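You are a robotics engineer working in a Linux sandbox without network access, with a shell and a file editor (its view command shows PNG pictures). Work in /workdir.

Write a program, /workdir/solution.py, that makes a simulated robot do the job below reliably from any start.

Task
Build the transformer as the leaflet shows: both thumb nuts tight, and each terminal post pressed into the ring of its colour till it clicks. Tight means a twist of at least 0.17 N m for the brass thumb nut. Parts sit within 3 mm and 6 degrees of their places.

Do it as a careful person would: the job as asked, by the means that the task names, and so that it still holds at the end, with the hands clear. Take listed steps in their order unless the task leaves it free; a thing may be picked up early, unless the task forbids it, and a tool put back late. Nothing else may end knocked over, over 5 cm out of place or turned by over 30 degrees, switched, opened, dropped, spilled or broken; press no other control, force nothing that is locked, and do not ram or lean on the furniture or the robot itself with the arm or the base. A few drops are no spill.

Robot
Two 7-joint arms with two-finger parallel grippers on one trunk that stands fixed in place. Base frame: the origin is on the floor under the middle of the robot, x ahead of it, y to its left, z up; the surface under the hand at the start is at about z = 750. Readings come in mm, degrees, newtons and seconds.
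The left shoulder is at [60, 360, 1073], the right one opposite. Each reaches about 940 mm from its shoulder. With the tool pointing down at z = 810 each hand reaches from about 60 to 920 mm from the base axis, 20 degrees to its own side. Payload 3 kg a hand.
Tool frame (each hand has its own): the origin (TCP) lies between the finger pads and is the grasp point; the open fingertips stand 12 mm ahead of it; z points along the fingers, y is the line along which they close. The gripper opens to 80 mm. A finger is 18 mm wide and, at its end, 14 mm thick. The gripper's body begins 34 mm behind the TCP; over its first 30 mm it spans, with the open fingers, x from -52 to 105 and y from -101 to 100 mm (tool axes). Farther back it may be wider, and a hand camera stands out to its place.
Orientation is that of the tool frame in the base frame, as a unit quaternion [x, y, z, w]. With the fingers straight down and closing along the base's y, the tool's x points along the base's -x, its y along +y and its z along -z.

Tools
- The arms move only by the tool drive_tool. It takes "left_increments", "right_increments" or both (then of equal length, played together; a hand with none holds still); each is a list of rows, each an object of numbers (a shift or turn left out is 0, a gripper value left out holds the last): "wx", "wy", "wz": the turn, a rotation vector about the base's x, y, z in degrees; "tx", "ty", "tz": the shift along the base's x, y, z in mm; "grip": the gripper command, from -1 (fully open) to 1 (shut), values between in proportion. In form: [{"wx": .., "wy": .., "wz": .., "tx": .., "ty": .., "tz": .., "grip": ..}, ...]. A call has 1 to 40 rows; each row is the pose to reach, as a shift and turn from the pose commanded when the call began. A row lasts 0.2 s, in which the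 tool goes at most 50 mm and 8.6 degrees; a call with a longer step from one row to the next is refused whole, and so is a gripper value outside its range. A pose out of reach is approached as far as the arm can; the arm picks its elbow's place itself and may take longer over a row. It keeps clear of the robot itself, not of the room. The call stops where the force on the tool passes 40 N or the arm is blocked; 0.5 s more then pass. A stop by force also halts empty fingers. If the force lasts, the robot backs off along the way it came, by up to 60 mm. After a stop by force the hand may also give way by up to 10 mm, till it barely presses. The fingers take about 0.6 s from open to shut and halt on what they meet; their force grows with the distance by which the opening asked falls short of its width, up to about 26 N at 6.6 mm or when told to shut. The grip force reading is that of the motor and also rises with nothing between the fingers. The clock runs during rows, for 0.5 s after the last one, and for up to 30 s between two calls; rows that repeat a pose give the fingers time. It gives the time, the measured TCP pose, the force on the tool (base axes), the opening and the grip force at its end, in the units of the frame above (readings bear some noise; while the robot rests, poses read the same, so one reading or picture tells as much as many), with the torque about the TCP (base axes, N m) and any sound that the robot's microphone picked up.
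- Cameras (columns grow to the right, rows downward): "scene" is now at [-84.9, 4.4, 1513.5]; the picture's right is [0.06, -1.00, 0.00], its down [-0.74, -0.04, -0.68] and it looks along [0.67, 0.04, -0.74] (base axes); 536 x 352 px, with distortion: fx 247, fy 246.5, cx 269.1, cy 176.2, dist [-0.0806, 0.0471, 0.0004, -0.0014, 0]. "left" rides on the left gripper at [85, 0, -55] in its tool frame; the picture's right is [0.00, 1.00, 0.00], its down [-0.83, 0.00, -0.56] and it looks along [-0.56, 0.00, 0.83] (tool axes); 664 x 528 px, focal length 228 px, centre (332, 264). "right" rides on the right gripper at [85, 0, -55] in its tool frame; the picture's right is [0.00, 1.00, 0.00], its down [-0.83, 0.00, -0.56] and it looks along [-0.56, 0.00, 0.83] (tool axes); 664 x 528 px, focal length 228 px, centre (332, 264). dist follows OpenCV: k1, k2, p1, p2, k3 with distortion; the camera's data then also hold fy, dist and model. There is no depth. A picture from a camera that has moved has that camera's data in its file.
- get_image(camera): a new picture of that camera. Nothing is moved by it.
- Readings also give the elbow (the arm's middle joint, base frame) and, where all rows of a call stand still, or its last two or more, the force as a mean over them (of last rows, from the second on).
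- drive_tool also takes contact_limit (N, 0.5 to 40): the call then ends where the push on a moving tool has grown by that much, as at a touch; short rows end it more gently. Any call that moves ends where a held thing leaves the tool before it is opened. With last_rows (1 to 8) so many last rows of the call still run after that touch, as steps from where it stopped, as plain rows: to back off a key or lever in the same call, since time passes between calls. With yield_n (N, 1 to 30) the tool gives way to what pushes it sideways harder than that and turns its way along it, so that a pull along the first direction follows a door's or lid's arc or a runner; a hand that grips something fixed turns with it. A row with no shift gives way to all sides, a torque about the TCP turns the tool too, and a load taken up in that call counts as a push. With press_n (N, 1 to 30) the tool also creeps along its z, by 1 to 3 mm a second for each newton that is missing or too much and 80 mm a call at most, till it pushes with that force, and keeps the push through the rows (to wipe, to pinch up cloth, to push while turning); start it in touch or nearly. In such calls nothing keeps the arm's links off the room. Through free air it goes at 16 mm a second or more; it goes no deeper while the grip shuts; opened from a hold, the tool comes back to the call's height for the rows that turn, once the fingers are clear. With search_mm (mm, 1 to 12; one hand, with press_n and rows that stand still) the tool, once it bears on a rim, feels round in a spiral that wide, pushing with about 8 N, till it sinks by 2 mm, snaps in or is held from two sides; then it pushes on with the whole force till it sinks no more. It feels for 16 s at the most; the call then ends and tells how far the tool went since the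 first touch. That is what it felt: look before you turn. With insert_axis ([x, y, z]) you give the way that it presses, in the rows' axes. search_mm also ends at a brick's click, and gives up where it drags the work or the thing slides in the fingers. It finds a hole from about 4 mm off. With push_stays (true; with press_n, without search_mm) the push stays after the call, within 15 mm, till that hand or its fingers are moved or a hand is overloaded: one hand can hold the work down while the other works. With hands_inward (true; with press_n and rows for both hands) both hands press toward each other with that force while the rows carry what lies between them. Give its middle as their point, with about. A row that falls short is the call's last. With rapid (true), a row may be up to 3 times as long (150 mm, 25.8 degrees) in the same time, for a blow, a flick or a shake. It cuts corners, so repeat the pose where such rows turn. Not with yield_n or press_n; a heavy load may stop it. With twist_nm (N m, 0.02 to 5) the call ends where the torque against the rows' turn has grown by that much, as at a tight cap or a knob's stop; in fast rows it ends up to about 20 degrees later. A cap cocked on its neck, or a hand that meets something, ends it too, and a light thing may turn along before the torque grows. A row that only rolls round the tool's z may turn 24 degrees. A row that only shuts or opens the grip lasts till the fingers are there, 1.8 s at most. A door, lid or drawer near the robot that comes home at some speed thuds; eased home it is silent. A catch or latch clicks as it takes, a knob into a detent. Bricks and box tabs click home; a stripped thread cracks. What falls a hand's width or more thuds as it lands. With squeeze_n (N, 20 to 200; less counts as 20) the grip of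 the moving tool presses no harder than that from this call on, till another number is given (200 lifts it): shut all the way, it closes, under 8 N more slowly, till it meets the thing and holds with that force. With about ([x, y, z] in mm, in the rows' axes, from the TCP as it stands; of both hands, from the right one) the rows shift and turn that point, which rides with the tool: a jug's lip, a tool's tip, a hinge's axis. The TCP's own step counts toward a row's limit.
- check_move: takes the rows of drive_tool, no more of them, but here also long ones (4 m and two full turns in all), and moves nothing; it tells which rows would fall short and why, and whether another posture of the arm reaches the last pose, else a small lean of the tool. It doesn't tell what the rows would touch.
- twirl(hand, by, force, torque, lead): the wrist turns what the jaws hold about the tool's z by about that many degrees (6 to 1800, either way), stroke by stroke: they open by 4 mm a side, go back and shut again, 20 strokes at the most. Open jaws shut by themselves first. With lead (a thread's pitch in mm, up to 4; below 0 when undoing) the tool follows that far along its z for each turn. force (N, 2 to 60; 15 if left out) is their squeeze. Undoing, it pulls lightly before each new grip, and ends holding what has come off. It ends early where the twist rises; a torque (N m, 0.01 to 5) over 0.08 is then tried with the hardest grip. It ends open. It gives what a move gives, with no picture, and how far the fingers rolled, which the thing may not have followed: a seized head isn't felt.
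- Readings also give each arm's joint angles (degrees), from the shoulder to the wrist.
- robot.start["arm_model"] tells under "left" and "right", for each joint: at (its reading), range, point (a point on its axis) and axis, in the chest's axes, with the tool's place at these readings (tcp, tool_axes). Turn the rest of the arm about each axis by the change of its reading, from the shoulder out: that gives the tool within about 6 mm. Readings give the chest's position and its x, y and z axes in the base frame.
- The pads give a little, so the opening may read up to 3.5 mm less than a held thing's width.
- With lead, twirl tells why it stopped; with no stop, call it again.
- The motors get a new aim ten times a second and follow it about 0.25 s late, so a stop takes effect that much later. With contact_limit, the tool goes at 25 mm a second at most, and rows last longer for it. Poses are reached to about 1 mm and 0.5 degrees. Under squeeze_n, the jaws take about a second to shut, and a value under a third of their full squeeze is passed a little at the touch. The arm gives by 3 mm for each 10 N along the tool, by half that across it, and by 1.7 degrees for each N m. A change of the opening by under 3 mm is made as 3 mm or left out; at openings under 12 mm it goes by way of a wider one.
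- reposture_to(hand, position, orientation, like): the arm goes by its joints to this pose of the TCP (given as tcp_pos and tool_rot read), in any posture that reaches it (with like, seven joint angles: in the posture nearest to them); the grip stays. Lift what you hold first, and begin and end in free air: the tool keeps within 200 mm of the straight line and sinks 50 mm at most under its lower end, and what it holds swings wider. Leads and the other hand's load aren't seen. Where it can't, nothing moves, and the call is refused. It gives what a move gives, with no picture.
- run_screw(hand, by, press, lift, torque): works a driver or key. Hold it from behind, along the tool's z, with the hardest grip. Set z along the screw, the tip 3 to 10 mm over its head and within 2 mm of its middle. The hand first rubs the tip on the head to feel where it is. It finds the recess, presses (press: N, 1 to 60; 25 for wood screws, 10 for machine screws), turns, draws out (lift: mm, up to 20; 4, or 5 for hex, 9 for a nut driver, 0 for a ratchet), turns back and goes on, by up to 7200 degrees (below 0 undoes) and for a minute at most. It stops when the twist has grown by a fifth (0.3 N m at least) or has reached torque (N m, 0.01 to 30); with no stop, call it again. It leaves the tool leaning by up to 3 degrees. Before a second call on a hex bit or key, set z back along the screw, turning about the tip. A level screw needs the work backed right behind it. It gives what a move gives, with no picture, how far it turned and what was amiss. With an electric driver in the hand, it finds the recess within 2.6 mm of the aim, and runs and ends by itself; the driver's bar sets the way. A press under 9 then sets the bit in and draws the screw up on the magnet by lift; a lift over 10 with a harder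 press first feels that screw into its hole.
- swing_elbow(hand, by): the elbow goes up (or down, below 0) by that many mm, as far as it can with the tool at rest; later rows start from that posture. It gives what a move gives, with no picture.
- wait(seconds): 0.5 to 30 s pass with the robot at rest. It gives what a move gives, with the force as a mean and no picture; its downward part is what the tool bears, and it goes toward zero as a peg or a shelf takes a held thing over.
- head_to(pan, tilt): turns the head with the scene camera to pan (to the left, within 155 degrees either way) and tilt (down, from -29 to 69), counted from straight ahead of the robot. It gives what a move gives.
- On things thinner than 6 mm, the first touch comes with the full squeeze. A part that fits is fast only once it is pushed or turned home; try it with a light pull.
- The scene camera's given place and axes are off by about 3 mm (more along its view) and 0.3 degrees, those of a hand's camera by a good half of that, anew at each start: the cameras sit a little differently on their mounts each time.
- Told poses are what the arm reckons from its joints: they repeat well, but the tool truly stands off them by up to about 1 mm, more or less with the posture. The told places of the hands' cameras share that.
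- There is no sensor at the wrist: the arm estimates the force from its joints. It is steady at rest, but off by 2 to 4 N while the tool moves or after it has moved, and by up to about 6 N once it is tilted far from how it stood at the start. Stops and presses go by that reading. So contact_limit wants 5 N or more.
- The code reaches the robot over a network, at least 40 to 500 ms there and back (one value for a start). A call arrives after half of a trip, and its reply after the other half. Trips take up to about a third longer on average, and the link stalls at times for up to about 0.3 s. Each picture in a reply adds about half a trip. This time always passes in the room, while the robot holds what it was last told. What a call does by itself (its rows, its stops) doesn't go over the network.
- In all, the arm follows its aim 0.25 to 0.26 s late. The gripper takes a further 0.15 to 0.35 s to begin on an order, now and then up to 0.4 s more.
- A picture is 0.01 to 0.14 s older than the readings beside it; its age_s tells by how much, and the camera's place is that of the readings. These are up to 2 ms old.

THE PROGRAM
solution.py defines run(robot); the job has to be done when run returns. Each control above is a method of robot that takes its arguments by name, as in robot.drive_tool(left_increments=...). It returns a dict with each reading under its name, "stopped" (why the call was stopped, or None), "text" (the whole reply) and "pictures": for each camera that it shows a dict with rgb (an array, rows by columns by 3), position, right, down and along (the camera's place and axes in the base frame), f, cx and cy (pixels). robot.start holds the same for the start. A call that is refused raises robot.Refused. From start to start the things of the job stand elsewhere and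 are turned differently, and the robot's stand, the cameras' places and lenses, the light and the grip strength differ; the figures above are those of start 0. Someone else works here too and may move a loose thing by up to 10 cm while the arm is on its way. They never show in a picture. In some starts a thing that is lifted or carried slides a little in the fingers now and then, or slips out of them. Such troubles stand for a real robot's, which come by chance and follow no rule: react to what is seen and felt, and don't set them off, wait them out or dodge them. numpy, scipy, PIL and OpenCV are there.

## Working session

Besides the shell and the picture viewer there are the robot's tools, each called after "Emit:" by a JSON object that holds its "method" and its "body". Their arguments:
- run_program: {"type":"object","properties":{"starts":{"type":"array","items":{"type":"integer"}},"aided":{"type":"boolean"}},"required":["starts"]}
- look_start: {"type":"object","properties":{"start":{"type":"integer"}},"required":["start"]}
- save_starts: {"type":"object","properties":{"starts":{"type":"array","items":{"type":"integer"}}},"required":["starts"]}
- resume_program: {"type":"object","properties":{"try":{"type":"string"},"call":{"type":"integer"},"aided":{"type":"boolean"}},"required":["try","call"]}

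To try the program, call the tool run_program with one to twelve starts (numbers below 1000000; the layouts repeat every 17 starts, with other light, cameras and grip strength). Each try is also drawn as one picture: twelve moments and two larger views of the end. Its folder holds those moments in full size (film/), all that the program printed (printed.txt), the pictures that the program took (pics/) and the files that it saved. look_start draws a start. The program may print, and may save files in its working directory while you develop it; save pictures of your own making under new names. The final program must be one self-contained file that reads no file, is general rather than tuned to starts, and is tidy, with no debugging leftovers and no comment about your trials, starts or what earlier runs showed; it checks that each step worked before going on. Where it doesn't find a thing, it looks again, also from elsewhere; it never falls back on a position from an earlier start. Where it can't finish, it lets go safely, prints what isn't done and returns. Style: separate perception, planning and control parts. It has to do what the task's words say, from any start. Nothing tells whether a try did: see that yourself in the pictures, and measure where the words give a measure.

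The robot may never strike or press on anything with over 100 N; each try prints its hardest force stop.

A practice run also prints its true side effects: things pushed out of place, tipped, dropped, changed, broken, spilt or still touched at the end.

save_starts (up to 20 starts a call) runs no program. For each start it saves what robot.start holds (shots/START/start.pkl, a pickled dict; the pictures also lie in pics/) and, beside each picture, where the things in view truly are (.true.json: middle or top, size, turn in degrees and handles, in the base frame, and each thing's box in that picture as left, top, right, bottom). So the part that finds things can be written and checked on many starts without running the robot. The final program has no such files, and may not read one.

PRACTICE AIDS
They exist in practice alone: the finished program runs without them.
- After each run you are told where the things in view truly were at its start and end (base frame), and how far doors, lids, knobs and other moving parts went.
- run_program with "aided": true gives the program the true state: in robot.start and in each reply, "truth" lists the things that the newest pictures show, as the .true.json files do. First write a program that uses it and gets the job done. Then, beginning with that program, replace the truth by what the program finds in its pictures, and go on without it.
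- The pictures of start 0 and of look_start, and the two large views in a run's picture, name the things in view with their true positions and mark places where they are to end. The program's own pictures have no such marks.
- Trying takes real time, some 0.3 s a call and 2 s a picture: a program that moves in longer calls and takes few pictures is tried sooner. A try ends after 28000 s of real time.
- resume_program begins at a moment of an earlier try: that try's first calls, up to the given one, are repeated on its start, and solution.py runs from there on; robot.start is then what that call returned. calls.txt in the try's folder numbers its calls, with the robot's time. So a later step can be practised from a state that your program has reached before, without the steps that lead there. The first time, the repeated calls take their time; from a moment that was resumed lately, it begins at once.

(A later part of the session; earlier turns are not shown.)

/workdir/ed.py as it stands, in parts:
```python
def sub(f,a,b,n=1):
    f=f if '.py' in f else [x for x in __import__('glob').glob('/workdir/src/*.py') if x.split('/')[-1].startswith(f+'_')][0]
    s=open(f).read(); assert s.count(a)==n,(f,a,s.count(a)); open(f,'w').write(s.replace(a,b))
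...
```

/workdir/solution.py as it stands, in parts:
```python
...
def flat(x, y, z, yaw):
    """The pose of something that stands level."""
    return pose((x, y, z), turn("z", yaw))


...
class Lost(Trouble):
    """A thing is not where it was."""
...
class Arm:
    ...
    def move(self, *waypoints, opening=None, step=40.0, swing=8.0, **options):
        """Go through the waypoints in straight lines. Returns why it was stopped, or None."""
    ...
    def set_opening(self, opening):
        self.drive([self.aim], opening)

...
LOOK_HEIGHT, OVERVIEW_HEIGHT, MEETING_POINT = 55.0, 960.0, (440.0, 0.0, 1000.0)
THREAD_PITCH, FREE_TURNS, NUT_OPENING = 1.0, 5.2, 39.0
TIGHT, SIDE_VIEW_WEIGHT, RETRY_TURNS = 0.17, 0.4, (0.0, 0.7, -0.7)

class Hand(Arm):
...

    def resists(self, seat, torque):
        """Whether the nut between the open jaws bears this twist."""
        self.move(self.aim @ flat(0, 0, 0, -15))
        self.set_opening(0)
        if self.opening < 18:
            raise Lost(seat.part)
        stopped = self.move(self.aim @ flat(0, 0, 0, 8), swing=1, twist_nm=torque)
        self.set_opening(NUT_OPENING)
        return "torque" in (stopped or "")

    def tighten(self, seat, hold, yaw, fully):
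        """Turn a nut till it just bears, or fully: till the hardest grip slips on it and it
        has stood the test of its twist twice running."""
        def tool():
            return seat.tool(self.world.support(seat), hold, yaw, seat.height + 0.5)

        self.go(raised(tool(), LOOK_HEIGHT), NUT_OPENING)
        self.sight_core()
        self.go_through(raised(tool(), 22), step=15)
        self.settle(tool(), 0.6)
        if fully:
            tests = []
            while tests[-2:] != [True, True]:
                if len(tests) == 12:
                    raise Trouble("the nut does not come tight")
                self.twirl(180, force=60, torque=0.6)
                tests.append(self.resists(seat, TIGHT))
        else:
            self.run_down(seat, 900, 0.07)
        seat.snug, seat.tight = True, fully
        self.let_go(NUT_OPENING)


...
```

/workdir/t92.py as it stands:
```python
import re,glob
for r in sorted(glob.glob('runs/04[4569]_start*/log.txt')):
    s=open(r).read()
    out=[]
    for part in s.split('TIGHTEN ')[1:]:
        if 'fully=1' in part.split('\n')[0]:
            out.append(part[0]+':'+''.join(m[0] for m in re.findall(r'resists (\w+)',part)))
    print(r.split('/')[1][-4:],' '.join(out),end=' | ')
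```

```bash
cd /workdir && cat src/h_plan.py
```

```text
# ----------------------------------------------------------------------------
# Planning: the leaflet's steps, and how to get each part to its seat
# ----------------------------------------------------------------------------

PAD_HEIGHTS = {COPPER_COIL: 21.0, TAPED_COIL: 15.0, YOKE: 10.5, SLEEVE: 11.5, NUT: 11.5}
POST_LEAN, POST_DEPTH = 50.0, 5.0
BALANCED, TOUCH_GAP, SLIDE_LENGTHS = 20.0, 4.0, range(0, 241, 15)


class Grip:
    """A way to take a thing as it lies. The hand's yaw is counted from the thing's own, and
    along is how far off its middle it is taken. A skew or roll of the hand is one that the
    thing follows as the jaws shut. Gap is the room on either side of it in the open jaws. Tool
    and laying are the tool's poses over the thing's base, to take it and to set it down."""

    def __init__(self, kind, rest, yaw, lean=0.0, skew=0.0, roll=0.0, along=0.0, gap=7.0):
        corners = apply(rest.pose, kind.shape.corners)
        jaws = direction(yaw + 90)
        across = corners @ jaws
        self.yaw, self.lean, self.skew, self.roll, self.along, self.gap = yaw, lean, skew, roll, along, gap
        self.width = float(np.ptp(across))
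        square, rotation = hand_down(yaw, lean), hand_down(yaw + skew, lean, roll)
        between_pads = np.clip(corners, (-25, -25, 0), (25, 25, rest.top))
        self.opening = min(2 * gap + np.ptp(between_pads @ rotation[:, 1]), FULL_OPENING)
        lowest = 1.5 + abs(rotation[2]) @ (9, (self.opening / 2 + 14), FINGERTIP - PAD_MIDDLE)
        height = max(lowest, PAD_HEIGHTS.get(kind, 0) * rest.upright)
        pads = jaws * (across.max() + across.min()) / 2 + along * direction(yaw % 180) + height * UP
        self.tool = pose(pads - PAD_MIDDLE * rotation[:, 2], rotation)
        self.laying = pose(pads - PAD_MIDDLE * square[:, 2], square)
        self.hold = inverse(self.laying) @ rest.pose
        self.bite = rest.top - height + abs(rotation[2]) @ (9, -self.width / 2, FINGERTIP - PAD_MIDDLE)
        self.cost = (abs(lean) * (0.5 if lean > 0 else 0.25) + 0.6 * abs(skew) + 2 * abs(roll) + 0.7 * (7 - gap) ** 2
                     + (0.5 if kind.large else 4) * min(abs(along), BALANCED))

    def on(self, thing):
        return thing.base @ self.tool

    def slides(self, base, bearing):
        """The ways to slide a long thing at a bearing from its length, as lists of (tool, base)."""
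        for swing in (0, -15, 15, -35, 35):
            spots = [base @ flat(*(self.along, 0, 0) + np.sign(self.along) * length * direction(bearing), swing * min(length / 75, 1))
                     for length in SLIDE_LENGTHS]
            yield 0.2 * abs(swing), [(spot @ flat(-self.along, 0, 0, 0) @ self.tool,
                                      spot @ flat(0, 0, 0, self.skew) @ flat(-self.along, 0, 0, 0)) for spot in spots]


class Touch:
    """A way to slide a long thing where there is no room for the jaws: the shut fingertips bear
    on its top and draw it along, and its far end trails behind them."""

    def __init__(self, rest, yaw, lean, along):
        rotation = hand_down(yaw, lean)
        self.along, self.opening, self.cost = along, 0.0, 45 + 0.25 * abs(lean) - 0.3 * abs(along)
        tip = (9 * np.sign(lean) * (abs(lean) > 10), 0, FINGERTIP)
        self.tool = pose((along, 0, rest.top + TOUCH_GAP) - rotation @ tip, rotation)

    def on(self, thing):
        base = thing.base
        top = near(surfaces([thing]), apply(base, (self.along, 0, 0)), 18)[:, 2].max()
        return raised(base @ self.tool, top - base[2, 3] - thing.rest.top)

    def slides(self, base, bearing):
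        way, trail = np.sign(self.along) * direction(bearing), []
        if abs(bearing) < 90 and way @ self.tool[:3, 2] < 0.06:
            for length in SLIDE_LENGTHS:
                lag = 2 * np.degrees(np.arctan(np.tan(np.radians(bearing / 2)) * np.exp(-length / (abs(self.along) + 80))))
                trail.append((base @ shifted(self.tool, length * way),
                              base @ flat(*(self.along, 0, 0) + length * way, bearing - lag) @ flat(-self.along, 0, 0, 0)))
            yield 0, trail


@functools.lru_cache(None)
def fitting_grips(kind, rest):
    """The grips from which a thing can go straight to its seat."""
    if kind in POSTS.values():
        return [] if rest.level else [Grip(kind, rest, 180, -POST_LEAN)]
    if not rest.upright:
        return []
    yaws = range(0, 360, {1: 15, 90: 90}.get(rest.period, 180))
    return [Grip(kind, rest, yaw, along=along, gap=gap) for yaw in yaws for gap in (7, 4, 2)
            for along in ((0, -10, 10) if kind in (YOKE, BOARD) else (0,))]


@functools.lru_cache(None)
def moving_grips(kind, rest):
    """All grips by which a thing can be lifted or dragged."""
    if kind in (YOKE, BOARD):
        yaws, skews, alongs = (0, 180), (0, -10, 10), (0, -BALANCED, BALANCED, -60, 60, -78, 78)
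    else:
        yaws, skews = (range(0, 360, 15), (0,)) if rest.period == 1 else (range(0, 360, 90), (0, -15, 15, -28, 28))
        alongs = (0, -4, 4)
    ways = itertools.product(yaws, (0, -15, 15, -22, -30, 28, -42, -50), skews, (0, -6, 6, -12, 12), alongs, (7, 3))
    grips = [grip for grip in (Grip(kind, rest, *way) for way in ways) if grip.bite > 4]
    if kind in POSTS.values() and not rest.level:
        for grip in grips:
            grip.cost += 40 * (grip.yaw % 180 != 0)
    return grips


@functools.lru_cache(None)
def touches(rest):
    return [Touch(rest, *way) for way in itertools.product(range(0, 360, 20), (0, -10, -20, 15, -32, -45), (-79, 79, -60, 60, -35, 35))]


def misturned(kind, frame):
    """By how many degrees a thing would have to be tipped before a fitting grip can take it."""
    tilt = angle_between(frame[:3, 2], UP)
    return abs(tilt - 90) if kind in POSTS.values() else tilt if kind is NUT else min(tilt, 180 - tilt)


@functools.lru_cache(None)
def tipping_grips(kind, rest):
    """The grips that take a thing with the hand leant one way, to set it down with the hand
    leant the other way, so that it comes to lie on its next side."""
    grips = []
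    for yaw, leans in itertools.product(range(0, 360, 15 if rest.period == 1 else 90), ((-50, 28), (28, -50))):
        grip = Grip(kind, rest, yaw, leans[0])
        tool = pose(rotation=hand_down(yaw, leans[1]))
        corners = apply(tool @ grip.hold, kind.shape.corners)
        if grip.bite > 4 and misturned(kind, tool @ grip.hold) < misturned(kind, rest.pose) - 60:
            lowest = min(corners[:, 2].min(), apply(tool, hand_solids(round(grip.opening))[3])[..., 2].min() - 2.5)
            grip.laying = shifted(tool, -np.r_[corners.mean(axis=0)[:2], lowest])
            grips.append(grip)
    return grips


class Seat:
    """Where a part belongs, in the axes of the core (for a post: of the board), and the
    height at which it meets the limb, rod or hole that guides it there."""

    def __init__(self, kind, x, height, entry):
        self.kind, self.x, self.height, self.entry = kind, x, height, entry
        self.on_limb, self.on_board = entry == LIMB_TOP, kind in POSTS.values()
        self.part = self.side = None
        self.firm = self.snug = self.tight = False
        self.misses = 0

    def __str__(self):
        if self.on_board or not self.x:
            return f"the {self.kind.name}"
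        return f"the {'left' if self.x < 0 else 'right'} {self.kind.name} at {self.height:.0f} mm"

    @property
    def filled(self):
        return self.part is not None and self.part.seat is not None

    @property
    def lookout(self):
        """How far above its entry and aside the part is held, so that the camera sees past it."""
        return (65, 0) if self.on_board else (35, 55) if self.on_limb else (40, 105) if self.kind.large else (25, 0)

    def lowest(self, hold):
        """How far down the hand takes the part before it lets go."""
        if self.on_board:
            return self.entry - POST_DEPTH
        return max(self.height, LIMB_TOP + 3.5 - PALM - hold[2, 3]) if self.on_limb else self.height

    def tool(self, support, hold, yaw, height):
        return support @ flat(self.x, 0, height, yaw) @ inverse(hold)

    def yaws(self, hold):
        """The turns of the part at which the hand may put it on."""
        if self.on_limb:
            return [yaw for yaw in range(0, 360, 90) if self.tool(np.eye(4), hold, yaw, 0)[0, 0] * self.x > 0.9 * LIMB_X]
        return {YOKE: (0, 180), BOARD: (0,)}.get(self.kind, range(0, 360, 15))

    def pressing(self, support, yaw, above):
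        """The pose at which the fingertips are this far above the part when it is home."""
        return support @ pose((self.x, 0, self.height + self.kind.height + FINGERTIP + above), hand_down(yaw))


def leaflet_seats():
    """Steps 2 to 9 of the leaflet, in their order."""
    seats, height = [], 28.0
    for kind, xs, entry in ([(kind, (-LIMB_X, LIMB_X), LIMB_TOP) for kind in (SPACER, COPPER_COIL, SPACER, TAPED_COIL)]
                            + [(YOKE, (0,), ROD_TOP), (SLEEVE, (-ROD_X, ROD_X), ROD_TOP),
                               (BOARD, (0,), ROD_TOP), (NUT, (-ROD_X, ROD_X), ROD_TOP)]):
        seats += [Seat(kind, x, height, entry) for x in xs]
        height = LIMB_TOP if kind is TAPED_COIL else height + kind.height
    return seats


class Plan:
    """One arm takes a thing by a grip, and then does one of three things: puts it on its
    seat, sets it down at `spot`, or drags it through the poses `trail`."""

    def __init__(self, cost, side, thing, grip, spot=None, trail=None):
        self.cost, self.side, self.thing, self.grip = cost, side, thing, grip
        self.spot, self.trail = spot, trail

    @property
    def stops(self):
        return self.trail or [(self.grip.on(self.thing), self.thing.base)]

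    def swept(self):
        """Points of the hand and of the thing, wherever the plan has them on the bench."""
        hand = hand_solids(round(self.grip.opening))[3].reshape(-1, 3)
        return [points for tool, base in self.stops for points in (apply(tool, hand), surfaces([self.thing.at(base)]))]

    def room(self, points):
        """How much room these points leave to the hand and to the thing."""
        return min(min(clearances(tool, self.grip.opening, Posture(self.side, tool).balls, points)[0],
                       gap_to(self.thing.kind.shape, base @ self.thing.rest.pose, points) - 5) for tool, base in self.stops)


def cheapest(plans):
    return min((plan for plan in plans if plan and plan.cost < np.inf), key=lambda plan: plan.cost, default=None)


class Planner:
    """Plans for one thing and one seat, with all else standing where it is."""

    def __init__(self, world, thing, seat, ignored=()):
        self.world, self.thing, self.seat = world, thing, seat
        self.points = world.obstacles([thing, *ignored])
        self.seatings = {}

    def picks(self, thing, grips, limit=np.inf):
        """The plans to pick a thing up that work, best first."""
        plans, points = [], np.vstack([near(self.points, thing.middle, 400), surfaces([thing])])
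        for grip in sorted(grips, key=lambda grip: grip.cost):
            if len(plans) >= limit and grip.cost > sorted(plan.cost for plan in plans)[limit - 1]:
                break
            tool = grip.on(thing)
            for side in (1, -1):
                cost = pose_cost(side, tool, grip.opening, points)
                if cost < np.inf and Posture(side, raised(tool, 80)).stretch < 716:
                    plans.append(Plan(cost + grip.cost + self.world.wariness(side, tool), side, thing, grip))
        return sorted(plans, key=lambda plan: plan.cost)

    def seating(self, side, hold, width):
        """The cost of the best way for this arm to seat the part so held, and its turn."""
        seat, support = self.seat, self.world.support(self.seat)
        points = near(self.points, support[:3, 3], 400)

        def cost(yaw):
            tool = seat.tool(support, hold, yaw, seat.lowest(hold))
            if Posture(side, raised(tool, 90)).stretch > 716:
                return np.inf
            ease = abs(Posture(side, tool).roll + 20) / 6 if seat.kind in (SLEEVE, NUT) else 0
            return pose_cost(side, tool, width + 7, points[:0] if seat.on_limb else points) + ease + self.world.wariness(side, tool)

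        return min(((cost(yaw), yaw) for yaw in seat.yaws(hold)), default=(np.inf, None))

    def pressing(self):
        """The arm and the yaw of its hand that suit best to press the part home."""
        seat, support = self.seat, self.world.support(self.seat)

        def cost(way):
            tool = seat.pressing(support, way[1], seat.entry - seat.height + 35)
            return min(Posture(way[0], tool).strain, 200) + self.world.wariness(way[0], tool) + 10 * (way[0] != seat.side)

        return min(itertools.product((1, -1), [180 * (seat.x < 0)] if seat.on_limb else [0, 180]), key=cost)

    def direct(self, thing):
        plans = self.picks(thing, fitting_grips(thing.kind, thing.rest))
        for plan in plans:
            key = plan.side, plan.grip.yaw * (thing.rest.period > 1), plan.grip.along
            if key not in self.seatings:
                self.seatings[key] = self.seating(plan.side, plan.grip.hold, plan.grip.width)
            plan.cost += self.seatings[key][0]
        return cheapest(plans)

    def spots(self, side, grip, avoid=()):
        """(cost, base) of free spots where this arm can set the thing down, roomiest first."""
        thing, bench = self.thing, self.world.bench
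        grid = level_grid(np.arange(390.0, 640, 25), np.arange(-425.0, 426, 25), TABLE).reshape(-1, 3)
        standing = np.vstack([self.points[::3]] + list(avoid))
        room = np.minimum(KDTree(standing[:, :2]).query(grid[:, :2])[0], bench.room_at(grid))
        room -= thing.kind.shape.radius * (0.6 if thing.kind in (YOKE, BOARD) else 1)
        costs = (0.5 * np.maximum(75 - room, 0) + 0.02 * norm(grid - thing.middle, axis=1)
                 + 0.04 * norm(grid - self.world.core.middle, axis=1))
        taken = []
        for index in np.argsort(costs):
            if room[index] < 15 or any(norm(grid[index] - other) < 55 for other in taken):
                continue
            taken.append(grid[index])
            points = near(standing, grid[index], 400), near(self.points, grid[index], 400)
            for yaw in range(0, 360, 15):
                base = flat(*grid[index], yaw)
                if gap_to(thing.kind.shape, base @ thing.rest.pose, points[0]) > 12:
                    cost = pose_cost(side, base @ grip.laying, grip.opening, points[1])
                    if cost < np.inf:
                        yield costs[index] + cost + self.world.wariness(side, base @ grip.laying), base
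            yield None

    def free_spot(self, side, grip):
        """The nearest good spot to put the thing out of the hand; else where it was taken from."""
        spots = filter(None, itertools.islice(self.spots(side, grip), 120))
        return min(spots, key=lambda spot: spot[0], default=(0, self.thing.base))[1]

    def onward(self, thing):
        """The best next pick of a thing: the one for its seat, or one that tips it over."""
        if misturned(thing.kind, thing.rest.pose) < 45:
            return self.direct(thing)
        return cheapest(self.picks(thing, tipping_grips(thing.kind, thing.rest), 1))

    def transfer(self, grips, rate, avoid=()):
        """Set the thing down at a free spot. rate(thing) gives the cost of what is then left to do."""
        thing = self.thing
        for pick in self.picks(thing, grips, 3)[:3]:
            best, tried = None, 0
            for spot in self.spots(pick.side, pick.grip, avoid):
                if spot is None:
                    tried += 1
                    if tried >= 25 or tried >= 3 and best:
                        break
                elif not best or pick.cost + spot[0] + 40 < best.cost:
                    cost = pick.cost + spot[0] + 40 + rate(thing.at(spot[1]))
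                    best = cheapest([best, Plan(cost, pick.side, thing, pick.grip, spot=spot[1])])
            if best:
                return best
        return None

    def lifting_grips(self, off_middle=BALANCED):
        return [grip for grip in moving_grips(self.thing.kind, self.thing.rest) if abs(grip.along) <= off_middle]

    def trails(self, thing, bearings):
        """The plans that slide a long thing by one of its ends, in a line at one of these
        bearings from its length, as far as each can go."""
        points, lying = near(self.points, thing.middle, 600), inverse(thing.base) @ thing.frame
        least_gap = min(5.0, gap_to(thing.kind.shape, thing.frame, points) - 0.5)

        def works(pick, tool, base):
            return (gap_to(thing.kind.shape, base @ lying, points) >= least_gap
                    and pose_cost(pick.side, tool, pick.grip.opening, points) < np.inf)

        choices = [moving_grips(thing.kind, thing.rest)] + [touches(thing.rest)] * int(thing.base[2, 3] < TABLE + 6)
        for grips, end in itertools.product(choices, (1, -1)):
            picks = self.picks(thing, [grip for grip in grips if grip.along * end > BALANCED], 4)
            for pick, bearing in itertools.product({pick.side: pick for pick in picks[::-1]}.values(), bearings):
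                for cost, trail in pick.grip.slides(thing.base, bearing):
                    trail = list(itertools.takewhile(lambda stop: works(pick, *stop), trail))
                    yield Plan(pick.cost + cost + 0.1 * abs(wrap(bearing, 180)) + 60, pick.side, thing, pick.grip, trail=trail)

    def drag(self, thing):
        """Slide a long thing till its middle can be got at."""
        balanced = [grip for grip in moving_grips(thing.kind, thing.rest)
                    if abs(grip.along) <= BALANCED and grip.gap > 5 and grip.cost < 24 and not grip.skew]
        best = None
        for plan in sorted(self.trails(thing, range(-60, 61, 15)), key=lambda plan: plan.cost):
            for count in range(len(plan.trail), 2, -3):
                if best and plan.cost + count > best.cost:
                    continue
                after = cheapest(self.picks(thing.at(plan.trail[count - 1][1]), balanced, 1))
                if not after:
                    break
                best = cheapest([best, Plan(plan.cost + count + after.cost, plan.side, thing, plan.grip, trail=plan.trail[:count])])
        return best

    def shove(self):
        """Push a long thing by one end, so that it can then be dragged by the other."""
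        thing, openings = self.thing, []
        grips = [grip for grip in moving_grips(thing.kind, thing.rest) if grip.gap > 5 and not grip.skew]
        for plan in self.trails(thing, range(120, 241, 20)):
            if len(plan.trail) > 1:
                other_end = [grip for grip in grips if grip.along * np.sign(plan.grip.along) < -70]
                after = cheapest(self.picks(thing.at(plan.trail[-1][1]), other_end, 1))
                if after:
                    openings.append((plan.cost + after.cost, plan))
        plans = (plan for _, plan in sorted(openings, key=lambda opening: opening[0])[:5])
        return next((plan for plan in plans if self.drag(thing.at(plan.trail[-1][1]))), None)

    def best(self):
        def onward_cost(moved):
            return getattr(self.onward(moved), "cost", np.inf)

        thing, plan = self.thing, None
        if misturned(thing.kind, thing.rest.pose) >= 45:
            plan = self.transfer(tipping_grips(thing.kind, thing.rest), lambda moved: 0)
        elif not thing.perched:
            plan = self.direct(thing)
        if not plan or plan.spot is None and plan.cost > 45:
            plan = cheapest([plan, self.transfer(self.lifting_grips(), onward_cost)])
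        if not plan and thing.kind in (YOKE, BOARD):
            plan = self.drag(thing) or self.shove()
        if not plan and thing.kind is BOARD:
            plan = self.transfer(self.lifting_grips(60), onward_cost)
        return plan


def make_room(world, thing, seat, movable):
    """The plan that sets aside one of the movable things that keep this thing from its seat."""
    wish = Planner(world, thing, seat, movable).best()
    if not wish:
        return None
    rooms = {other: wish.room(surfaces([other])) for other in movable}
    planners = (Planner(world, other, seat) for other in sorted(movable, key=rooms.get) if rooms[other] < 18)
    return next(filter(None, (planner.transfer(planner.lifting_grips(), lambda moved: 0, wish.swept()) for planner in planners)), None)


def shift_core(world, thing, seat):
    """The plan that slides the core, by the part on top of it, out of the way to a thing."""
    built = world.built()
    handle = max((part for part in built if part.kind.large), key=lambda part: part.frame[2, 3])
    wish = handle is not world.core and Planner(world, thing, seat, built).best()
    if not wish:
        return None
    tower, others, core = surfaces(built), world.obstacles(built), world.core.frame
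    least_gap = min(5.0, gap_to(CORE.shape, core, others) - 0.5)

    def works(pick, shift):
        return (abs(core[1, 3] + shift[1]) < 170 and core[0, 3] + shift[0] > 500
                and gap_to(CORE.shape, shifted(core, shift), others) >= least_gap
                and pose_cost(pick.side, shifted(pick.grip.on(handle), shift), pick.grip.opening, others) < np.inf)

    plans = []
    picks = Planner(world, handle, seat).picks(handle, fitting_grips(handle.kind, handle.rest), 3)[:3]
    for pick, bearing in itertools.product(picks, range(0, 360, 30)):
        trail = []
        for shift in itertools.takewhile(functools.partial(works, pick), np.outer(SLIDE_LENGTHS, direction(bearing))):
            trail.append((shifted(pick.grip.on(handle), shift), shifted(handle.base, shift)))
            if len(trail) > 2 and wish.room(tower + shift) > 12:
                plans.append(Plan(pick.cost + norm(shift * (1.5, 1, 0)) / 4, pick.side, handle, pick.grip, trail=trail))
                break
    return cheapest(plans)


def next_move(world, things, seat):
    """The plan that brings one of these things nearer to the seat. Where none can be got at, it is
    the plan that sets another part aside, a small one if that will do, or else shifts the core."""
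    plan = cheapest(Planner(world, thing, seat).direct(thing) for thing in things if not thing.perched)
    if not plan or plan.cost > 45:
        plan = cheapest(Planner(world, thing, seat).best() for thing in things)
    for spared, thing in itertools.product(((RACK, YOKE, BOARD), (RACK,)), things):
        plan = plan or make_room(world, thing, seat, [other for other in world.loose() if other is not thing and other.kind not in spared])
    return plan or cheapest(shift_core(world, thing, seat) for thing in things if not thing.perched)
```

```bash
cd /workdir && python3 t92.py; echo; grep -n -A45 "TIGHTEN" runs/049_start1790/log.txt | cut -c1-210 | head -90
```

```text
1751 r:FTT r:FTT | 1752 l:FTFTT l:FTFFTT | 1753 l:FTT l:TT | 1754 r:TFTT r:FTT | 1755 l:FTT r:TT | 1757 r:FFTT r:TT | 1758 r:FTT r:TFTT | 1759 r:FTT r:TT | 1760  | 1761 r:TT r:TT | 1762 r:TT r:FTT | 1763 r:FTT r:FFTT | 1764 l:FTT l:TT | 1765 r:FTT r:TT | 1766 r:FTT r:TT | 1767 r:FFTT r:TT | 1768 r:TT r:TFTFTT | 1769 l:TT l:TT | 1770 l:FTT l:TT | 1771 r:FFTFFTFTFTT r:TT | 1772 l:TT r:TFTT | 1773 r:TT r:TT | 1774 r:FFTT r:FFTFTT | 1775 r:TT r:TT | 1776 r:FTT r:TT | 1777 r:FTT r:TT | 1778 r:FTT r:FTFTT | 1779 r:TT r:TT | 1780 r:FTFTT r:FFFTT | 1781 l:FTT l:TT | 1782 r:FTFTFTT r:TT | 1783 r:FFTT r:TT | 1784 r:FFTT r:FTFFTT | 1785 r:FTT r:TT | 1786 l:FTT l:TT | 1787 l:FFTFTT l:FFTFTFFTFFTF l:TT | 1788 r:FTT r:TT | 1789 l:FTT r:TFTT | 1790 r:TT r:TFTT | 1791 r:FFFTFTFFTFFT l:TT r:FFFTFTT | 1792 r:FTT r:TFTFTT | 1793 r:FTT r:TT | 1794 r:FTT r:TT | 1795 r:FFTT r:TT | 
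502:TIGHTEN right 76.0 300 fully=0
503-  #344 t870 r 12r  [ 699.  -110.   953.9] F [-0.2  1.  -0.8] op 37.8 J 15 31 8 93 -5 56 -11 
504-  #345 image right
505- core True q0.90 [692.3 -34.  750. ] -85.0
506-  #346 t872 r 3r  [ 699.  -109.9  921.2] F [-0.3  0.1  0.2] op 37.8 J 15 33 8 94 -5 53 -10 
507-  #347 t874 r 5r {'contact_limit': 14.0} [ 698.9 -109.8  898.5] F [-0.7  0.2 -0.1] op 37.8 J 15 35 7 94 -6 51 -10 
508- settled err [ 0.  -0.1  0. ] off [0. 0. 0.]
509-  #348 t942 r twirl {'by': 900.0, 'force': 15, 'torque': 0.07, 'lead': 1.0} [ 699.5 -109.5  896.1] F [-0.6  0.   0.2] op 38.4 J 14 36 9 94 -7 51 -15  fingers rolled: 356.0 strokes: 10
510-  #349 t956 r twirl {'by': 544.0, 'force': 15, 'torque': 0.07, 'lead': 1.0} [ 699.5 -109.4  896.2] F [ 0.   0.3 -1.3] op 38.4 J 15 36 8 94 -6 51 -7 STOP the twist at the wrist rose to the torque asked for f
511-  #350 t957 r 1r  [ 699.5 -109.4  896.2] F [-0.1  0.2 -1.2] op 38.4 J 15 36 8 94 -6 51 -7 
512-  #351 t958 r 4r  [ 699.4 -109.5  951.1] F [-0.3 -0.8 -1.2] op 38.4 J 14 31 8 92 -5 57 -8 
513:TIGHTEN right -76.0 315 fully=1
514-  #353 t961 r 6r  [685.   41.8 953.8] F [-0.6  0.3  0. ] op 38.4 J 24 42 13 74 -9 64 -12 
515-  #354 image right
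516- core True q0.87 [692.7 -33.6 750. ] -85.1
517-  #355 t963 r 3r  [686.3  41.8 920.3] F [-0.3  0.8 -0.1] op 38.4 J 24 45 12 75 -10 61 -12 
518-  #356 t964 r 5r {'contact_limit': 14.0} [686.1  41.7 898.2] F [-0.8  0.8  0. ] op 38.4 J 24 46 12 75 -10 59 -12 
519- settled err [-0.1 -0.5 -0.3] off [0. 0. 0.]
520-  #357 t983 r twirl {'by': 180.0, 'force': 60, 'torque': 0.6} [685.8  42.  897.8] F [-0.8 -0.7 -1.4] op 37.4 J 24 47 12 75 -10 59 -12  fingers rolled: 180.0 strokes: 3
521-  #358 t984 r 2r  [686.   42.  898.3] F [ 0.2 -0.1 -0.3] op 37.4 J 22 47 14 75 -12 60 -26 
522-  #359 t985 r 1r  [685.7  42.  898. ] F [-0.6  0.5 -0.5] op 24.0 J 23 47 14 75 -12 60 -26 
523-  #360 t987 r 8r {'twist_nm': 0.17} [685.7  42.  898. ] F [ 0.1 -0.2 -0.2] op 24.0 J 23 47 14 75 -12 60 -23 STOP stopped in row 4 (right hand): the torque grew by the amount asked
524-  #361 t988 r 1r  [685.7  42.  897.9] F [ 0.1  0.  -0.6] op 39.0 J 23 47 14 75 -12 60 -23 
525- resists True
526-  #362 t1008 r twirl {'by': 180.0, 'force': 60, 'torque': 0.6} [685.8  42.  897.8] F [-0.5  1.1 -0.2] op 38.0 J 23 47 14 75 -12 59 -24  fingers rolled: 180.0 strokes: 3
527-  #363 t1009 r 2r  [685.7  42.1 898. ] F [-0.8  0.2 -0.5] op 38.0 J 21 47 17 75 -14 59 -38 
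528-  #364 t1010 r 1r  [685.9  42.2 898.2] F [-0.4  1.3 -0.4] op 23.5 J 21 47 17 75 -14 59 -38 
529-  #365 t1012 r 8r {'twist_nm': 0.17} [685.9  42.2 898.2] F [ 0.4  1.3 -0.5] op 23.5 J 21 47 16 75 -14 60 -37 STOP stopped in row 3 (right hand): the torque grew by the amount asked
530-  #366 t1013 r 1r  [685.9  42.2 898.1] F [-1.   0.3 -0.4] op 38.5 J 21 47 16 75 -14 60 -38 
531- resists True
532-  #367 t1014 r 1r  [685.9  42.2 898.2] F [-0.9  0.3 -0.4] op 38.5 J 21 47 16 75 -14 60 -38 
533-  #368 t1015 r 4r  [685.8  42.1 953.3] F [ 0.1 -0.1 -1.4] op 38.5 J 21 43 17 73 -13 65 -38 
534:TIGHTEN right 76.0 300 fully=1
535-  #370 t1018 r 8r  [ 698.8 -109.5  953.7] F [ 0.2  0.2 -0.6] op 38.5 J 14 31 9 93 -6 57 -11 
536-  #371 image right
537- core True q0.91 [692.2 -34.3 750. ] -85.0
538-  #372 t1020 r 3r  [ 698.8 -110.2  920.7] F [-0.2  1.   0.5] op 38.5 J 14 33 9 94 -6 53 -11 
539-  #373 t1022 r 5r {'contact_limit': 14.0} [ 698.6 -110.3  898.4] F [-0.4  0.5  0.5] op 38.5 J 14 35 9 94 -6 51 -10 
540- settled err [-0.2 -0.3 -0.1] off [0. 0. 0.]
541-  #374 t1043 r twirl {'by': 180.0, 'force': 60, 'torque': 0.6} [ 698.7 -110.1  898.7] F [ 0.2  0.2 -0.7] op 37.9 J 14 35 9 94 -6 51 -10  fingers rolled: 180.0 strokes: 3
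542-  #375 t1044 r 2r  [ 698.4 -110.7  898.7] F [0.6 0.7 0.1] op 37.9 J 12 36 12 94 -9 52 -24 
543-  #376 t1045 r 1r  [ 698.7 -110.2  898.2] F [0.8 1.  0.1] op 23.8 J 12 36 12 94 -9 52 -24 
544-  #377 t1047 r 8r {'twist_nm': 0.17} [ 698.6 -110.2  898.2] F [ 0.3  0.5 -0.4] op 23.5 J 12 36 11 94 -8 52 -21 STOP stopped in row 5 (right hand): the torque grew by the amount asked
545-  #378 t1048 r 1r  [ 698.7 -110.3  898.2] F [ 1.  -0.2 -0.4] op 38.5 J 12 36 11 94 -8 52 -22 
546- resists True
547-  #379 t1071 r twirl {'by': 180.0, 'force': 60, 'torque': 0.6} [ 698.6 -110.4  897.9] F [-0.9  0.  -0.8] op 37.6 J 12 36 11 94 -8 52 -21  fingers rolled: 180.0 strokes: 3
548-  #380 t1072 r 2r  [ 699.  -109.8  898.2] F [-1.3  1.  -1.1] op 37.6 J 10 36 14 94 -10 52 -35 
549-  #381 t1074 r 1r  [ 699.  -110.1  898.2] F [-0.5  2.  -1.6] op 24.0 J 10 36 14 94 -10 52 -35 
550-  #382 t1077 r 8r {'twist_nm': 0.17} [ 698.9 -110.2  898.2] F [-0.1  0.3 -1.4] op 24.0 J 11 36 13 94 -9 52 -28 
551-  #383 t1078 r 1r  [ 698.8 -110.1  898.2] F [-0.9  0.9 -1.3] op 39.0 J 11 36 12 94 -9 52 -28 
552- resists False
553-  #384 t1098 r twirl {'by': 180.0, 'force': 60, 'torque': 0.6} [ 698.7 -110.4  898.1] F [-0.7  0.2  0.1] op 38.0 J 11 36 12 94 -9 52 -28  fingers rolled: 180.0 strokes: 3
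554-  #385 t1099 r 2r  [ 698.7 -110.5  898.2] F [ 0.3  0.6 -0.4] op 38.0 J 9 36 15 94 -11 52 -41 
555-  #386 t1100 r 1r  [ 698.8 -110.5  898.3] F [ 0.7  0.  -0.1] op 23.6 J 9 36 15 94 -11 52 -41 
556-  #387 t1102 r 8r {'twist_nm': 0.17} [ 698.8 -110.4  898.3] F [ 0.   0.6 -0.2] op 23.6 J 9 36 15 94 -11 52 -41 STOP stopped in row 3 (right hand): the torque grew by the amount asked
557-  #388 t1103 r 1r  [ 698.8 -110.4  898.3] F [ 0.2  0.5 -0.6] op 38.6 J 9 36 15 94 -11 52 -41 
558- resists True
559-  #389 t1123 r twirl {'by': 180.0, 'force': 60, 'torque': 0.6} [ 698.7 -110.8  897.9] F [-0.4  0.7 -0.3] op 37.6 J 9 36 15 94 -11 52 -41  fingers rolled: 180.0 strokes: 3
560-  #390 t1124 r 2r  [ 698.5 -111.2  898.6] F [ 0.9  0.2 -0.5] op 37.6 J 6 36 18 94 -13 52 -55 
561-  #391 t1126 r 1r  [ 699.  -111.1  898.7] F [ 5.2  1.5 -0.2] op 24.0 J 6 36 18 94 -13 52 -55 
562-  #392 t1127 r 8r {'twist_nm': 0.17} [ 699.  -111.   898.7] F [-0.2 -0.2  1.4] op 24.0 J 7 36 18 94 -13 52 -54 STOP stopped in row 3 (right hand): the torque grew by the amount asked
563-  #393 t1128 r 1r  [ 699.  -111.   898.7] F [ 0.7  0.3 -0.1] op 39.0 J 6 36 18 94 -13 52 -55 
564- resists True
565-  #394 t1129 r 1r  [ 699.  -111.   898.8] F [ 0.7  0.3 -0.1] op 39.0 J 6 36 18 94 -13 52 -55 
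566-  #395 t1131 r 4r  [ 698.8 -111.2  953.2] F [ 0.1  0.2 -1.2] op 39.0 J 6 32 19 92 -12 58 -56 
567-  #397 t1135 r 13r  [652.1 -69.7 960.3] F [ 0.  -0.2 -0.6] op 79.6 J 21 26 6 100 -3 55 28 
568-  #398 image right
569- core True q0.86 [692.8 -34.  750. ] -85.2
570- rings ['black', 'red', 'yellow', 'green', 'blue']
571-ADVANCE after #398 the black post
572-TAKE right black post [ 849.2 -305.   750. ] 154.6 yaw180 l-15 s0 r0 a0 g7 
573-  #400 t1143 r 22r  [ 847.8 -304.9  820.1] F [-0.3  0.  -0.7] op 28.6 J -9 59 20 71 -35 43 -131 
574-  #401 image right
575- follow black post 50 True q0.76 [ 847.7 -306.3  750. ] 158.3 rest0
576-  #402 t1144 r 2r  [ 846.7 -306.3  795. ] F [-0.3 -1.1 -0.5] op 28.6 J -9 61 20 71 -36 40 -134 
577-  #403 t1146 r 6r {'contact_limit': 14.0} [ 846.9 -306.2  765.5] F [-1.5 -0.7 -1.5] op 28.6 J -8 65 19 69 -37 39 -134 
578- settled err [ 0.1 -0.2  0.1] off [0. 0. 0.]
579-  #404 t1148 r 1r  [ 846.8 -306.1  765.3] F [-1.5 -0.6 -1.8] op 13.6 J -8 65 19 69 -37 39 -134 
```

```bash
cd /workdir && cat ed.py && python3 - <<'E'
from ed import *
sub('n','''    def resists(self, seat, torque):
        """Whether the nut between the open jaws bears this twist."""
        self.move(self.aim @ flat(0, 0, 0, -15))
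        self.set_opening(0)
        if self.opening < 18:
            raise Lost(seat.part)
        stopped = self.move(self.aim @ flat(0, 0, 0, 8), swing=1, twist_nm=torque)
        self.set_opening(NUT_OPENING)
        return "torque" in (stopped or "")
''','''    def resists(self, seat, place, torque):
        """Whether the nut that the open jaws are round, at this place of the tool, bears this twist."""
        self.move(place @ flat(0, 0, 0, -15), opening=NUT_OPENING)
        self.set_opening(0)
        if self.opening < 18:
            raise Lost(seat.part)
        stopped = self.move(self.aim @ flat(0, 0, 0, PROOF_ROLL), swing=2, twist_nm=torque)
        self.set_opening(NUT_OPENING)
        self.move(place)
        return "torque" in (stopped or "")
''')
sub('n','''            tests = []
            while tests[-2:] != [True, True]:
                if len(tests) == 12:''','''            place, tests = self.aim, []
            while tests[-2:] != [True, True]:
                if len(tests) == 12:''')
sub('n','tests.append(self.resists(seat, TIGHT))','tests.append(self.resists(seat, place, TIGHT))')
sub('n','''THREAD_PITCH, FREE_TURNS, NUT_OPENING = 1.0, 5.2, 39.0
TIGHT, SIDE_VIEW_WEIGHT, RETRY_TURNS = 0.17, 0.4, (0.0, 0.7, -0.7)''','''THREAD_PITCH, FREE_TURNS, NUT_OPENING, TIGHT, PROOF_ROLL = 1.0, 5.2, 39.0, 0.17, 24.0
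SIDE_VIEW_WEIGHT, RETRY_TURNS = 0.4, (0.0, 0.7, -0.7)''')
E
python3 lint.py; ./build.sh dev.py; grep -c . solution.py; cat src/fz_world.py
```

```text
def sub(f,a,b,n=1):
    f=f if '.py' in f else [x for x in __import__('glob').glob('/workdir/src/*.py') if x.split('/')[-1].startswith(f+'_')][0]
    s=open(f).read(); assert s.count(a)==n,(f,a,s.count(a)); open(f,'w').write(s.replace(a,b))
def cut(f,a,b,new):
    "replace from a up to (not including) b; b=None: to the end"
    f=f if '.py' in f else [x for x in __import__('glob').glob('/workdir/src/*.py') if x.split('/')[-1].startswith(f+'_')][0]
    s=open(f).read(); assert s.count(a)==1,(f,a,s.count(a)); i=s.index(a); j=len(s) if b is None else s.index(b,i+1); open(f,'w').write(s[:i]+new+s[j:])
undefined set()
unused names set()
unused attrs set()
foreign attrs ['Refused', 'T', 'accumulate', 'all', 'any', 'append', 'argmax', 'as_euler', 'as_matrix', 'as_quat', 'as_rotvec', 'astype', 'check_move', 'drive_tool', 'fromkeys', 'get', 'get_image', 'group', 'insert', 'inv', 'items', 'join', 'max', 'mean', 'min', 'query', 'ravel', 'reposture_to', 'reshape', 'solve', 'start', 'sum', 'swing_elbow', 'tolist', 'values']
long lines 0 lines 2438
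2126
# ----------------------------------------------------------------------------
# Perception: what is known of the things, kept up to date from views
# ----------------------------------------------------------------------------

class World:
    """What is known of the bench and of the things on it."""

    def __init__(self):
        self.things = [Thing(kind) for kind in KIT]
        self.core, self.board = self.of_kind(CORE)[0], self.of_kind(BOARD)[0]
        self.fixtures, self.mishaps = [], []
        self.bench = self.first_map = None

    def of_kind(self, kind):
        return [thing for thing in self.things if thing.kind is kind]

    def missing(self):
        return [thing for thing in self.things if thing.frame is None]

    def known(self, but=None):
        return [thing for thing in self.things if thing.frame is not None and thing is not but]

    def built(self, but=None):
        return [thing for thing in self.known(but) if thing is self.core or thing.seat is not None]

    def loose(self):
        return [thing for thing in self.things if thing.frame is not None and thing.seat is None and thing is not self.core]

    def obstacles(self, ignored=()):
        points = surfaces([thing for thing in self.known() + self.fixtures if thing not in ignored])
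        points = np.vstack([points, self.bench.points]) if self.bench else points
        return points[points[:, 2] > TABLE + 1]

    def wariness(self, side, tool):
        """A cost for poses like those at which this arm has run into trouble."""
        return sum(25 * np.exp(-norm(np.divide(distance(tool, other), (60, 25))) ** 2)
                   for arm, other in self.mishaps if arm == side)

    def support(self, seat):
        return (self.board if seat.on_board else self.core).frame

    def move_core(self, frame):
        """Stand the core at a frame, its x to the robot's right, and take along what sits on it."""
        self.core.frame = flat(*frame[:2, 3], TABLE, wrap(heading(frame[:, 0]) + 90, 180) - 90)
        for thing in self.built(but=self.core):
            thing.frame = self.core.frame @ thing.seat

    def slide(self, thing, base):
        """Note where a thing was slid to; one that is built in has taken the core along."""
        thing.frame = base @ thing.rest.pose
        if thing.seat is not None:
            self.move_core(thing.frame @ inverse(thing.seat))

    def build_in(self, thing, seat, yaw):
        thing.frame = self.support(seat) @ flat(seat.x, 0, seat.height, yaw)
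        thing.seat, seat.part = inverse(self.core.frame) @ thing.frame, thing

    def trust(self, seen):
        """The quality of a sighting, less where other things stand or one like it has proved false."""
        spots = [spot for thing in self.of_kind(seen.kind) for spot in thing.false_spots]
        doubt = 0.1 * sum(norm((spot - seen.middle)[:2]) < 20 for spot in spots)
        return seen.quality - doubt - (self.first_map.among_others(surfaces([seen])).mean() if self.first_map else 0)

    def find(self, missing, known, views, area, step, least):
        """Give the missing things the best places that the views offer, large things first. Till
        the bench is mapped nothing has been handled, and so each is taken to lie in its usual way."""
        for low, high, coarseness in ((140, np.inf, 2), (60, 140, 1.6), (25, 60, 1.3), (0, 25, 1)):
            wanted = [thing for thing in missing if low <= thing.kind.shape.radius < high]
            if not wanted:
                continue
            sight, sightings = Sight(views, known, self.first_map), []
            for kind in dict.fromkeys(thing.kind for thing in wanted):
                count = 4 + sum(thing.kind is kind for thing in wanted)
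                ways = list(itertools.product(kind.rests, kind.levels))[:None if self.first_map else 1]
                found = [seen for way in ways for seen in sight.search(kind, *way, area, step * coarseness, count)]
                best = sorted(found, key=self.trust)[-2:]
                if self.first_map and kind.large and best and self.trust(best[-1]) < 0.8:
                    found += [sight.lean(seen) for seen in best]
                sightings += found
            for seen in sorted(sightings, key=self.trust, reverse=True):
                thing = next((thing for thing in wanted if thing.kind is seen.kind and thing.frame is None), None)
                rivals = [other for other in known if other.kind is seen.kind or not seen.tilted]
                if thing and self.trust(seen) > least and not any(overlap(seen, other) for other in rivals):
                    thing.frame, thing.rest, thing.quality = seen.frame, seen.rest, seen.quality
                    known = known + [thing]

    def take_stock(self, views):
        """Find the kit as it was laid out, and tell it from what else stands on the bench."""
        self.first_map = None
        self.find(self.missing(), self.known(), views, SURVEY_AREA, 2.0, 0.45)
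        self.first_map = BenchMap(views, [thing for thing in self.known() if thing.quality > 0.6 or thing.kind.shape.radius > 60])
        for thing in self.loose():
            if self.trust(thing) < 0.7:
                thing.frame = None
        self.survey(views)

    def survey(self, views):
        """Find all that is missing, and map the rest of the bench."""
        self.find(self.missing(), self.known(), views, SURVEY_AREA, 2.0, 0.45)
        if self.board in self.loose() and self.board.base[2, 3] > TABLE + 1 and not self.fixtures:
            self.fixtures.append(Thing(BLOCK, raised(self.board.base, -BLOCK_HEIGHT), BLOCK.rests[0]))
        if self.core.frame is not None:
            self.move_core(self.core.frame)
        self.bench = BenchMap(views, self.known())

    def review(self, views, point):
        """Check the loose things round a point, and look there for those that are missing."""
        racks = [thing for thing in self.loose() if thing.kind is RACK]
        for thing in self.loose():
            if thing not in racks and norm((thing.middle - point)[:2]) < 100 + thing.kind.shape.radius:
                sight = Sight(views, self.known(thing))
                if sight.showing(thing):
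                    seen = sight.check(thing)
                    if seen.quality > 0.45:
                        thing.frame = seen.frame
                    else:
                        thing.lose(thing.middle)
        self.find(self.missing(), self.known(), views, area_round(point, 250), 2.0, 0.55)
        for fixture in self.fixtures + racks:
            self.follow(fixture, views[-1], 120)

    def find_perched(self, thing, views):
        """Look round the place where a thing was lost, for it to lie on other things."""
        kind, point = thing.kind, thing.lost_at
        sight = Sight(views, [other for other in self.known() if other.kind.colours[0] in kind.colours])
        tops = {2 * round(apply(other.frame, prism.corners)[:, 2].max() / 2) for other in self.known() + self.fixtures
                for prism in other.kind.shape.prisms[:2] if norm((other.middle - point)[:2]) < 220}
        sightings = [seen for level in tops | {TABLE + 3} for rest in kind.rests
                     for seen in sight.search(kind, rest, level, area_round(point, 170), 2.0 + kind.shape.radius / 50, 1)]
        if kind.large:
            sightings += [sight.lean(seen) for seen in sorted(sightings, key=self.trust)[-3:]]
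        seen = max(sightings, key=self.trust, default=None)
        if seen and self.trust(seen) > (0.5 if kind.large else 0.35):
            thing.frame, thing.rest, thing.quality = seen.frame, seen.rest, seen.quality

    def follow(self, thing, view, reach):
        """Find a loose thing again within reach of its last place. Returns whether it is there."""
        seen, known = Thing(thing.kind), self.known(thing)
        self.find([seen], known, [view], area_round(thing.middle, reach), 1.5, 0.55)
        sight = Sight([view], [] if thing.perched else known)
        seen = max(sight.check(thing), seen, key=lambda seen: seen.quality + 0.05 * (seen.rest is thing.rest))
        if self.trust(seen) <= (0.55 if not thing.perched else 0.45 if thing.kind.large else 0.3):
            return False
        if thing.kind is NUT and seen.rest.level:
            faces = [sight.check(Thing(NUT, seen.base @ rest.pose, rest)) for rest in NUT.rests[:2]]
            seen = faces[int(shows_collar(*faces, view))]
        turned = heading((inverse(thing.base) @ seen.base)[:, 0])
        alike = inverse(seen.rest.pose) @ flat(0, 0, 0, wrap(turned, seen.rest.period) - turned) @ seen.rest.pose
        thing.frame, thing.rest, thing.quality, thing.lost_at = seen.frame @ alike, seen.rest, seen.quality, None
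        if thing.kind is BOARD:
            self._read_face(view)
        return True

    def _read_face(self, view):
        """The board's outline is alike at both ends and on both faces; its rings tell them apart."""
        shares = ring_shares(self.board.frame, view)
        self.board.face_down = np.sum(shares.max(axis=0) > 0.5) < 3
        if np.trace(shares[::-1]) > np.trace(shares) + 1:
            self.board.frame = self.board.frame @ flat(0, 0, 0, 180)

    def follow_core(self, view, hiding=()):
        """Fit the core anew with what sits on its rods, or by the board alone once that is on.
        Returns whether it is still about where it was."""
        edges, steady = NO_EDGES, [thing for thing in self.built() if thing.kind in (CORE, YOKE, SLEEVE)]
        for thing in steady if self.board.seat is None else [self.board]:
            others = [(other.kind.shape, other.frame) for other in self.built(but=thing)] + list(hiding)
            edges += thing.kind.shape.visible(thing.frame, view, others).moved(inverse(self.core.frame) @ thing.frame)
        frame, self.core.quality = fit_level(edges, self.core.frame, view)
        if self.core.quality > 0.45:
            self.move_core(frame)
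        return self.core.quality > 0.45

    def find_core(self, view):
        """Find the core again, with all that sits on it. Returns whether the view shows it."""
        thing, last = self.core if self.board.seat is None else self.board, self.core.frame
        sightings = Sight([view]).search(thing.kind, thing.rest, thing.frame[2, 3], area_round(thing.middle, 250), 3.0, 4)
        fits = []
        for frame in [last] + [seen.frame for seen in sightings]:
            self.move_core(frame)
            if self.follow_core(view) and self.follow_core(view):
                fits.append((self.core.quality, self.core.frame))
        self.move_core(max(fits, key=lambda fit: fit[0], default=(0, last))[1])
        return bool(fits)

    def height_seen(self, seat, view):
        """How far above its seat the view shows a part that was put on; None if it is not there."""
        self.follow_core(view)
        others = [(other.kind.shape, other.frame) for other in self.built(but=seat.part)]
        fits = [refine(seat.kind.shape, raised(seat.part.frame, height), [view], (0.3, 0.3, 2, 0.2, 0.2, 1), others)
                for height in np.arange(0, seat.entry - seat.height + 2, 3)]
        frame, seat.part.quality = max(fits, key=lambda fit: fit[1] + 0.1 * (fit is fits[0]))
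        return frame[2, 3] - seat.part.frame[2, 3] if seat.part.quality > 0.55 else None

    def ring_colours(self, view):
        """The colour of each ring on the board, from its left end on."""
        shares = ring_shares(self.board.frame, view)
        rings, colours = linear_sum_assignment(shares, maximize=True)
        return [POST_COLOURS[index] for index in colours] if np.sort(shares[rings, colours])[1] > 0.5 else None


def fit_held(kind, hold, view, sink, swing):
    """The best fit near `hold` of a thing in the jaws, which may have sunk (mm) and
    swung (degrees) by about so much, and the quality (0 to 1) of that sighting."""
    pivot = flat(*view.tool[:3, 3], heading(view.tool[:, 1]) - 90)
    frame, support = refine(kind.shape, view.tool @ hold, [view], (0.3, 0.3, sink, 0.2, swing, 0.3), pivot=pivot)
    return inverse(view.tool) @ frame, float(np.sqrt(max(likeness(kind, frame, view, view.free)[0], 0.3) * support))


def swung_hold(kind, hold, view, sink, swings):
    fits = (fit_held(kind, pose(rotation=turn("y", swing)) @ hold, view, sink, 4) for swing in swings)
    return max(fits, key=lambda fit: fit[1])


def hold_seen(kind, hold, view):
    """How a thing lies in the jaws, where it may have slid from `hold`, and the quality of that sighting."""
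    best = fit_held(kind, hold, view, 2, 0.02)
    for sunk in (3, 6, 9):
        lower = fit_held(kind, shifted(hold, -sunk * view.tool[2, :3]), view, 2, 0.02)
        best = lower if lower[1] > best[1] + 0.04 else best
    swung = swung_hold(kind, best[0], view, 2, (0, -6, 6, -12, 12))
    return swung if swung[1] > best[1] + 0.08 else best
```

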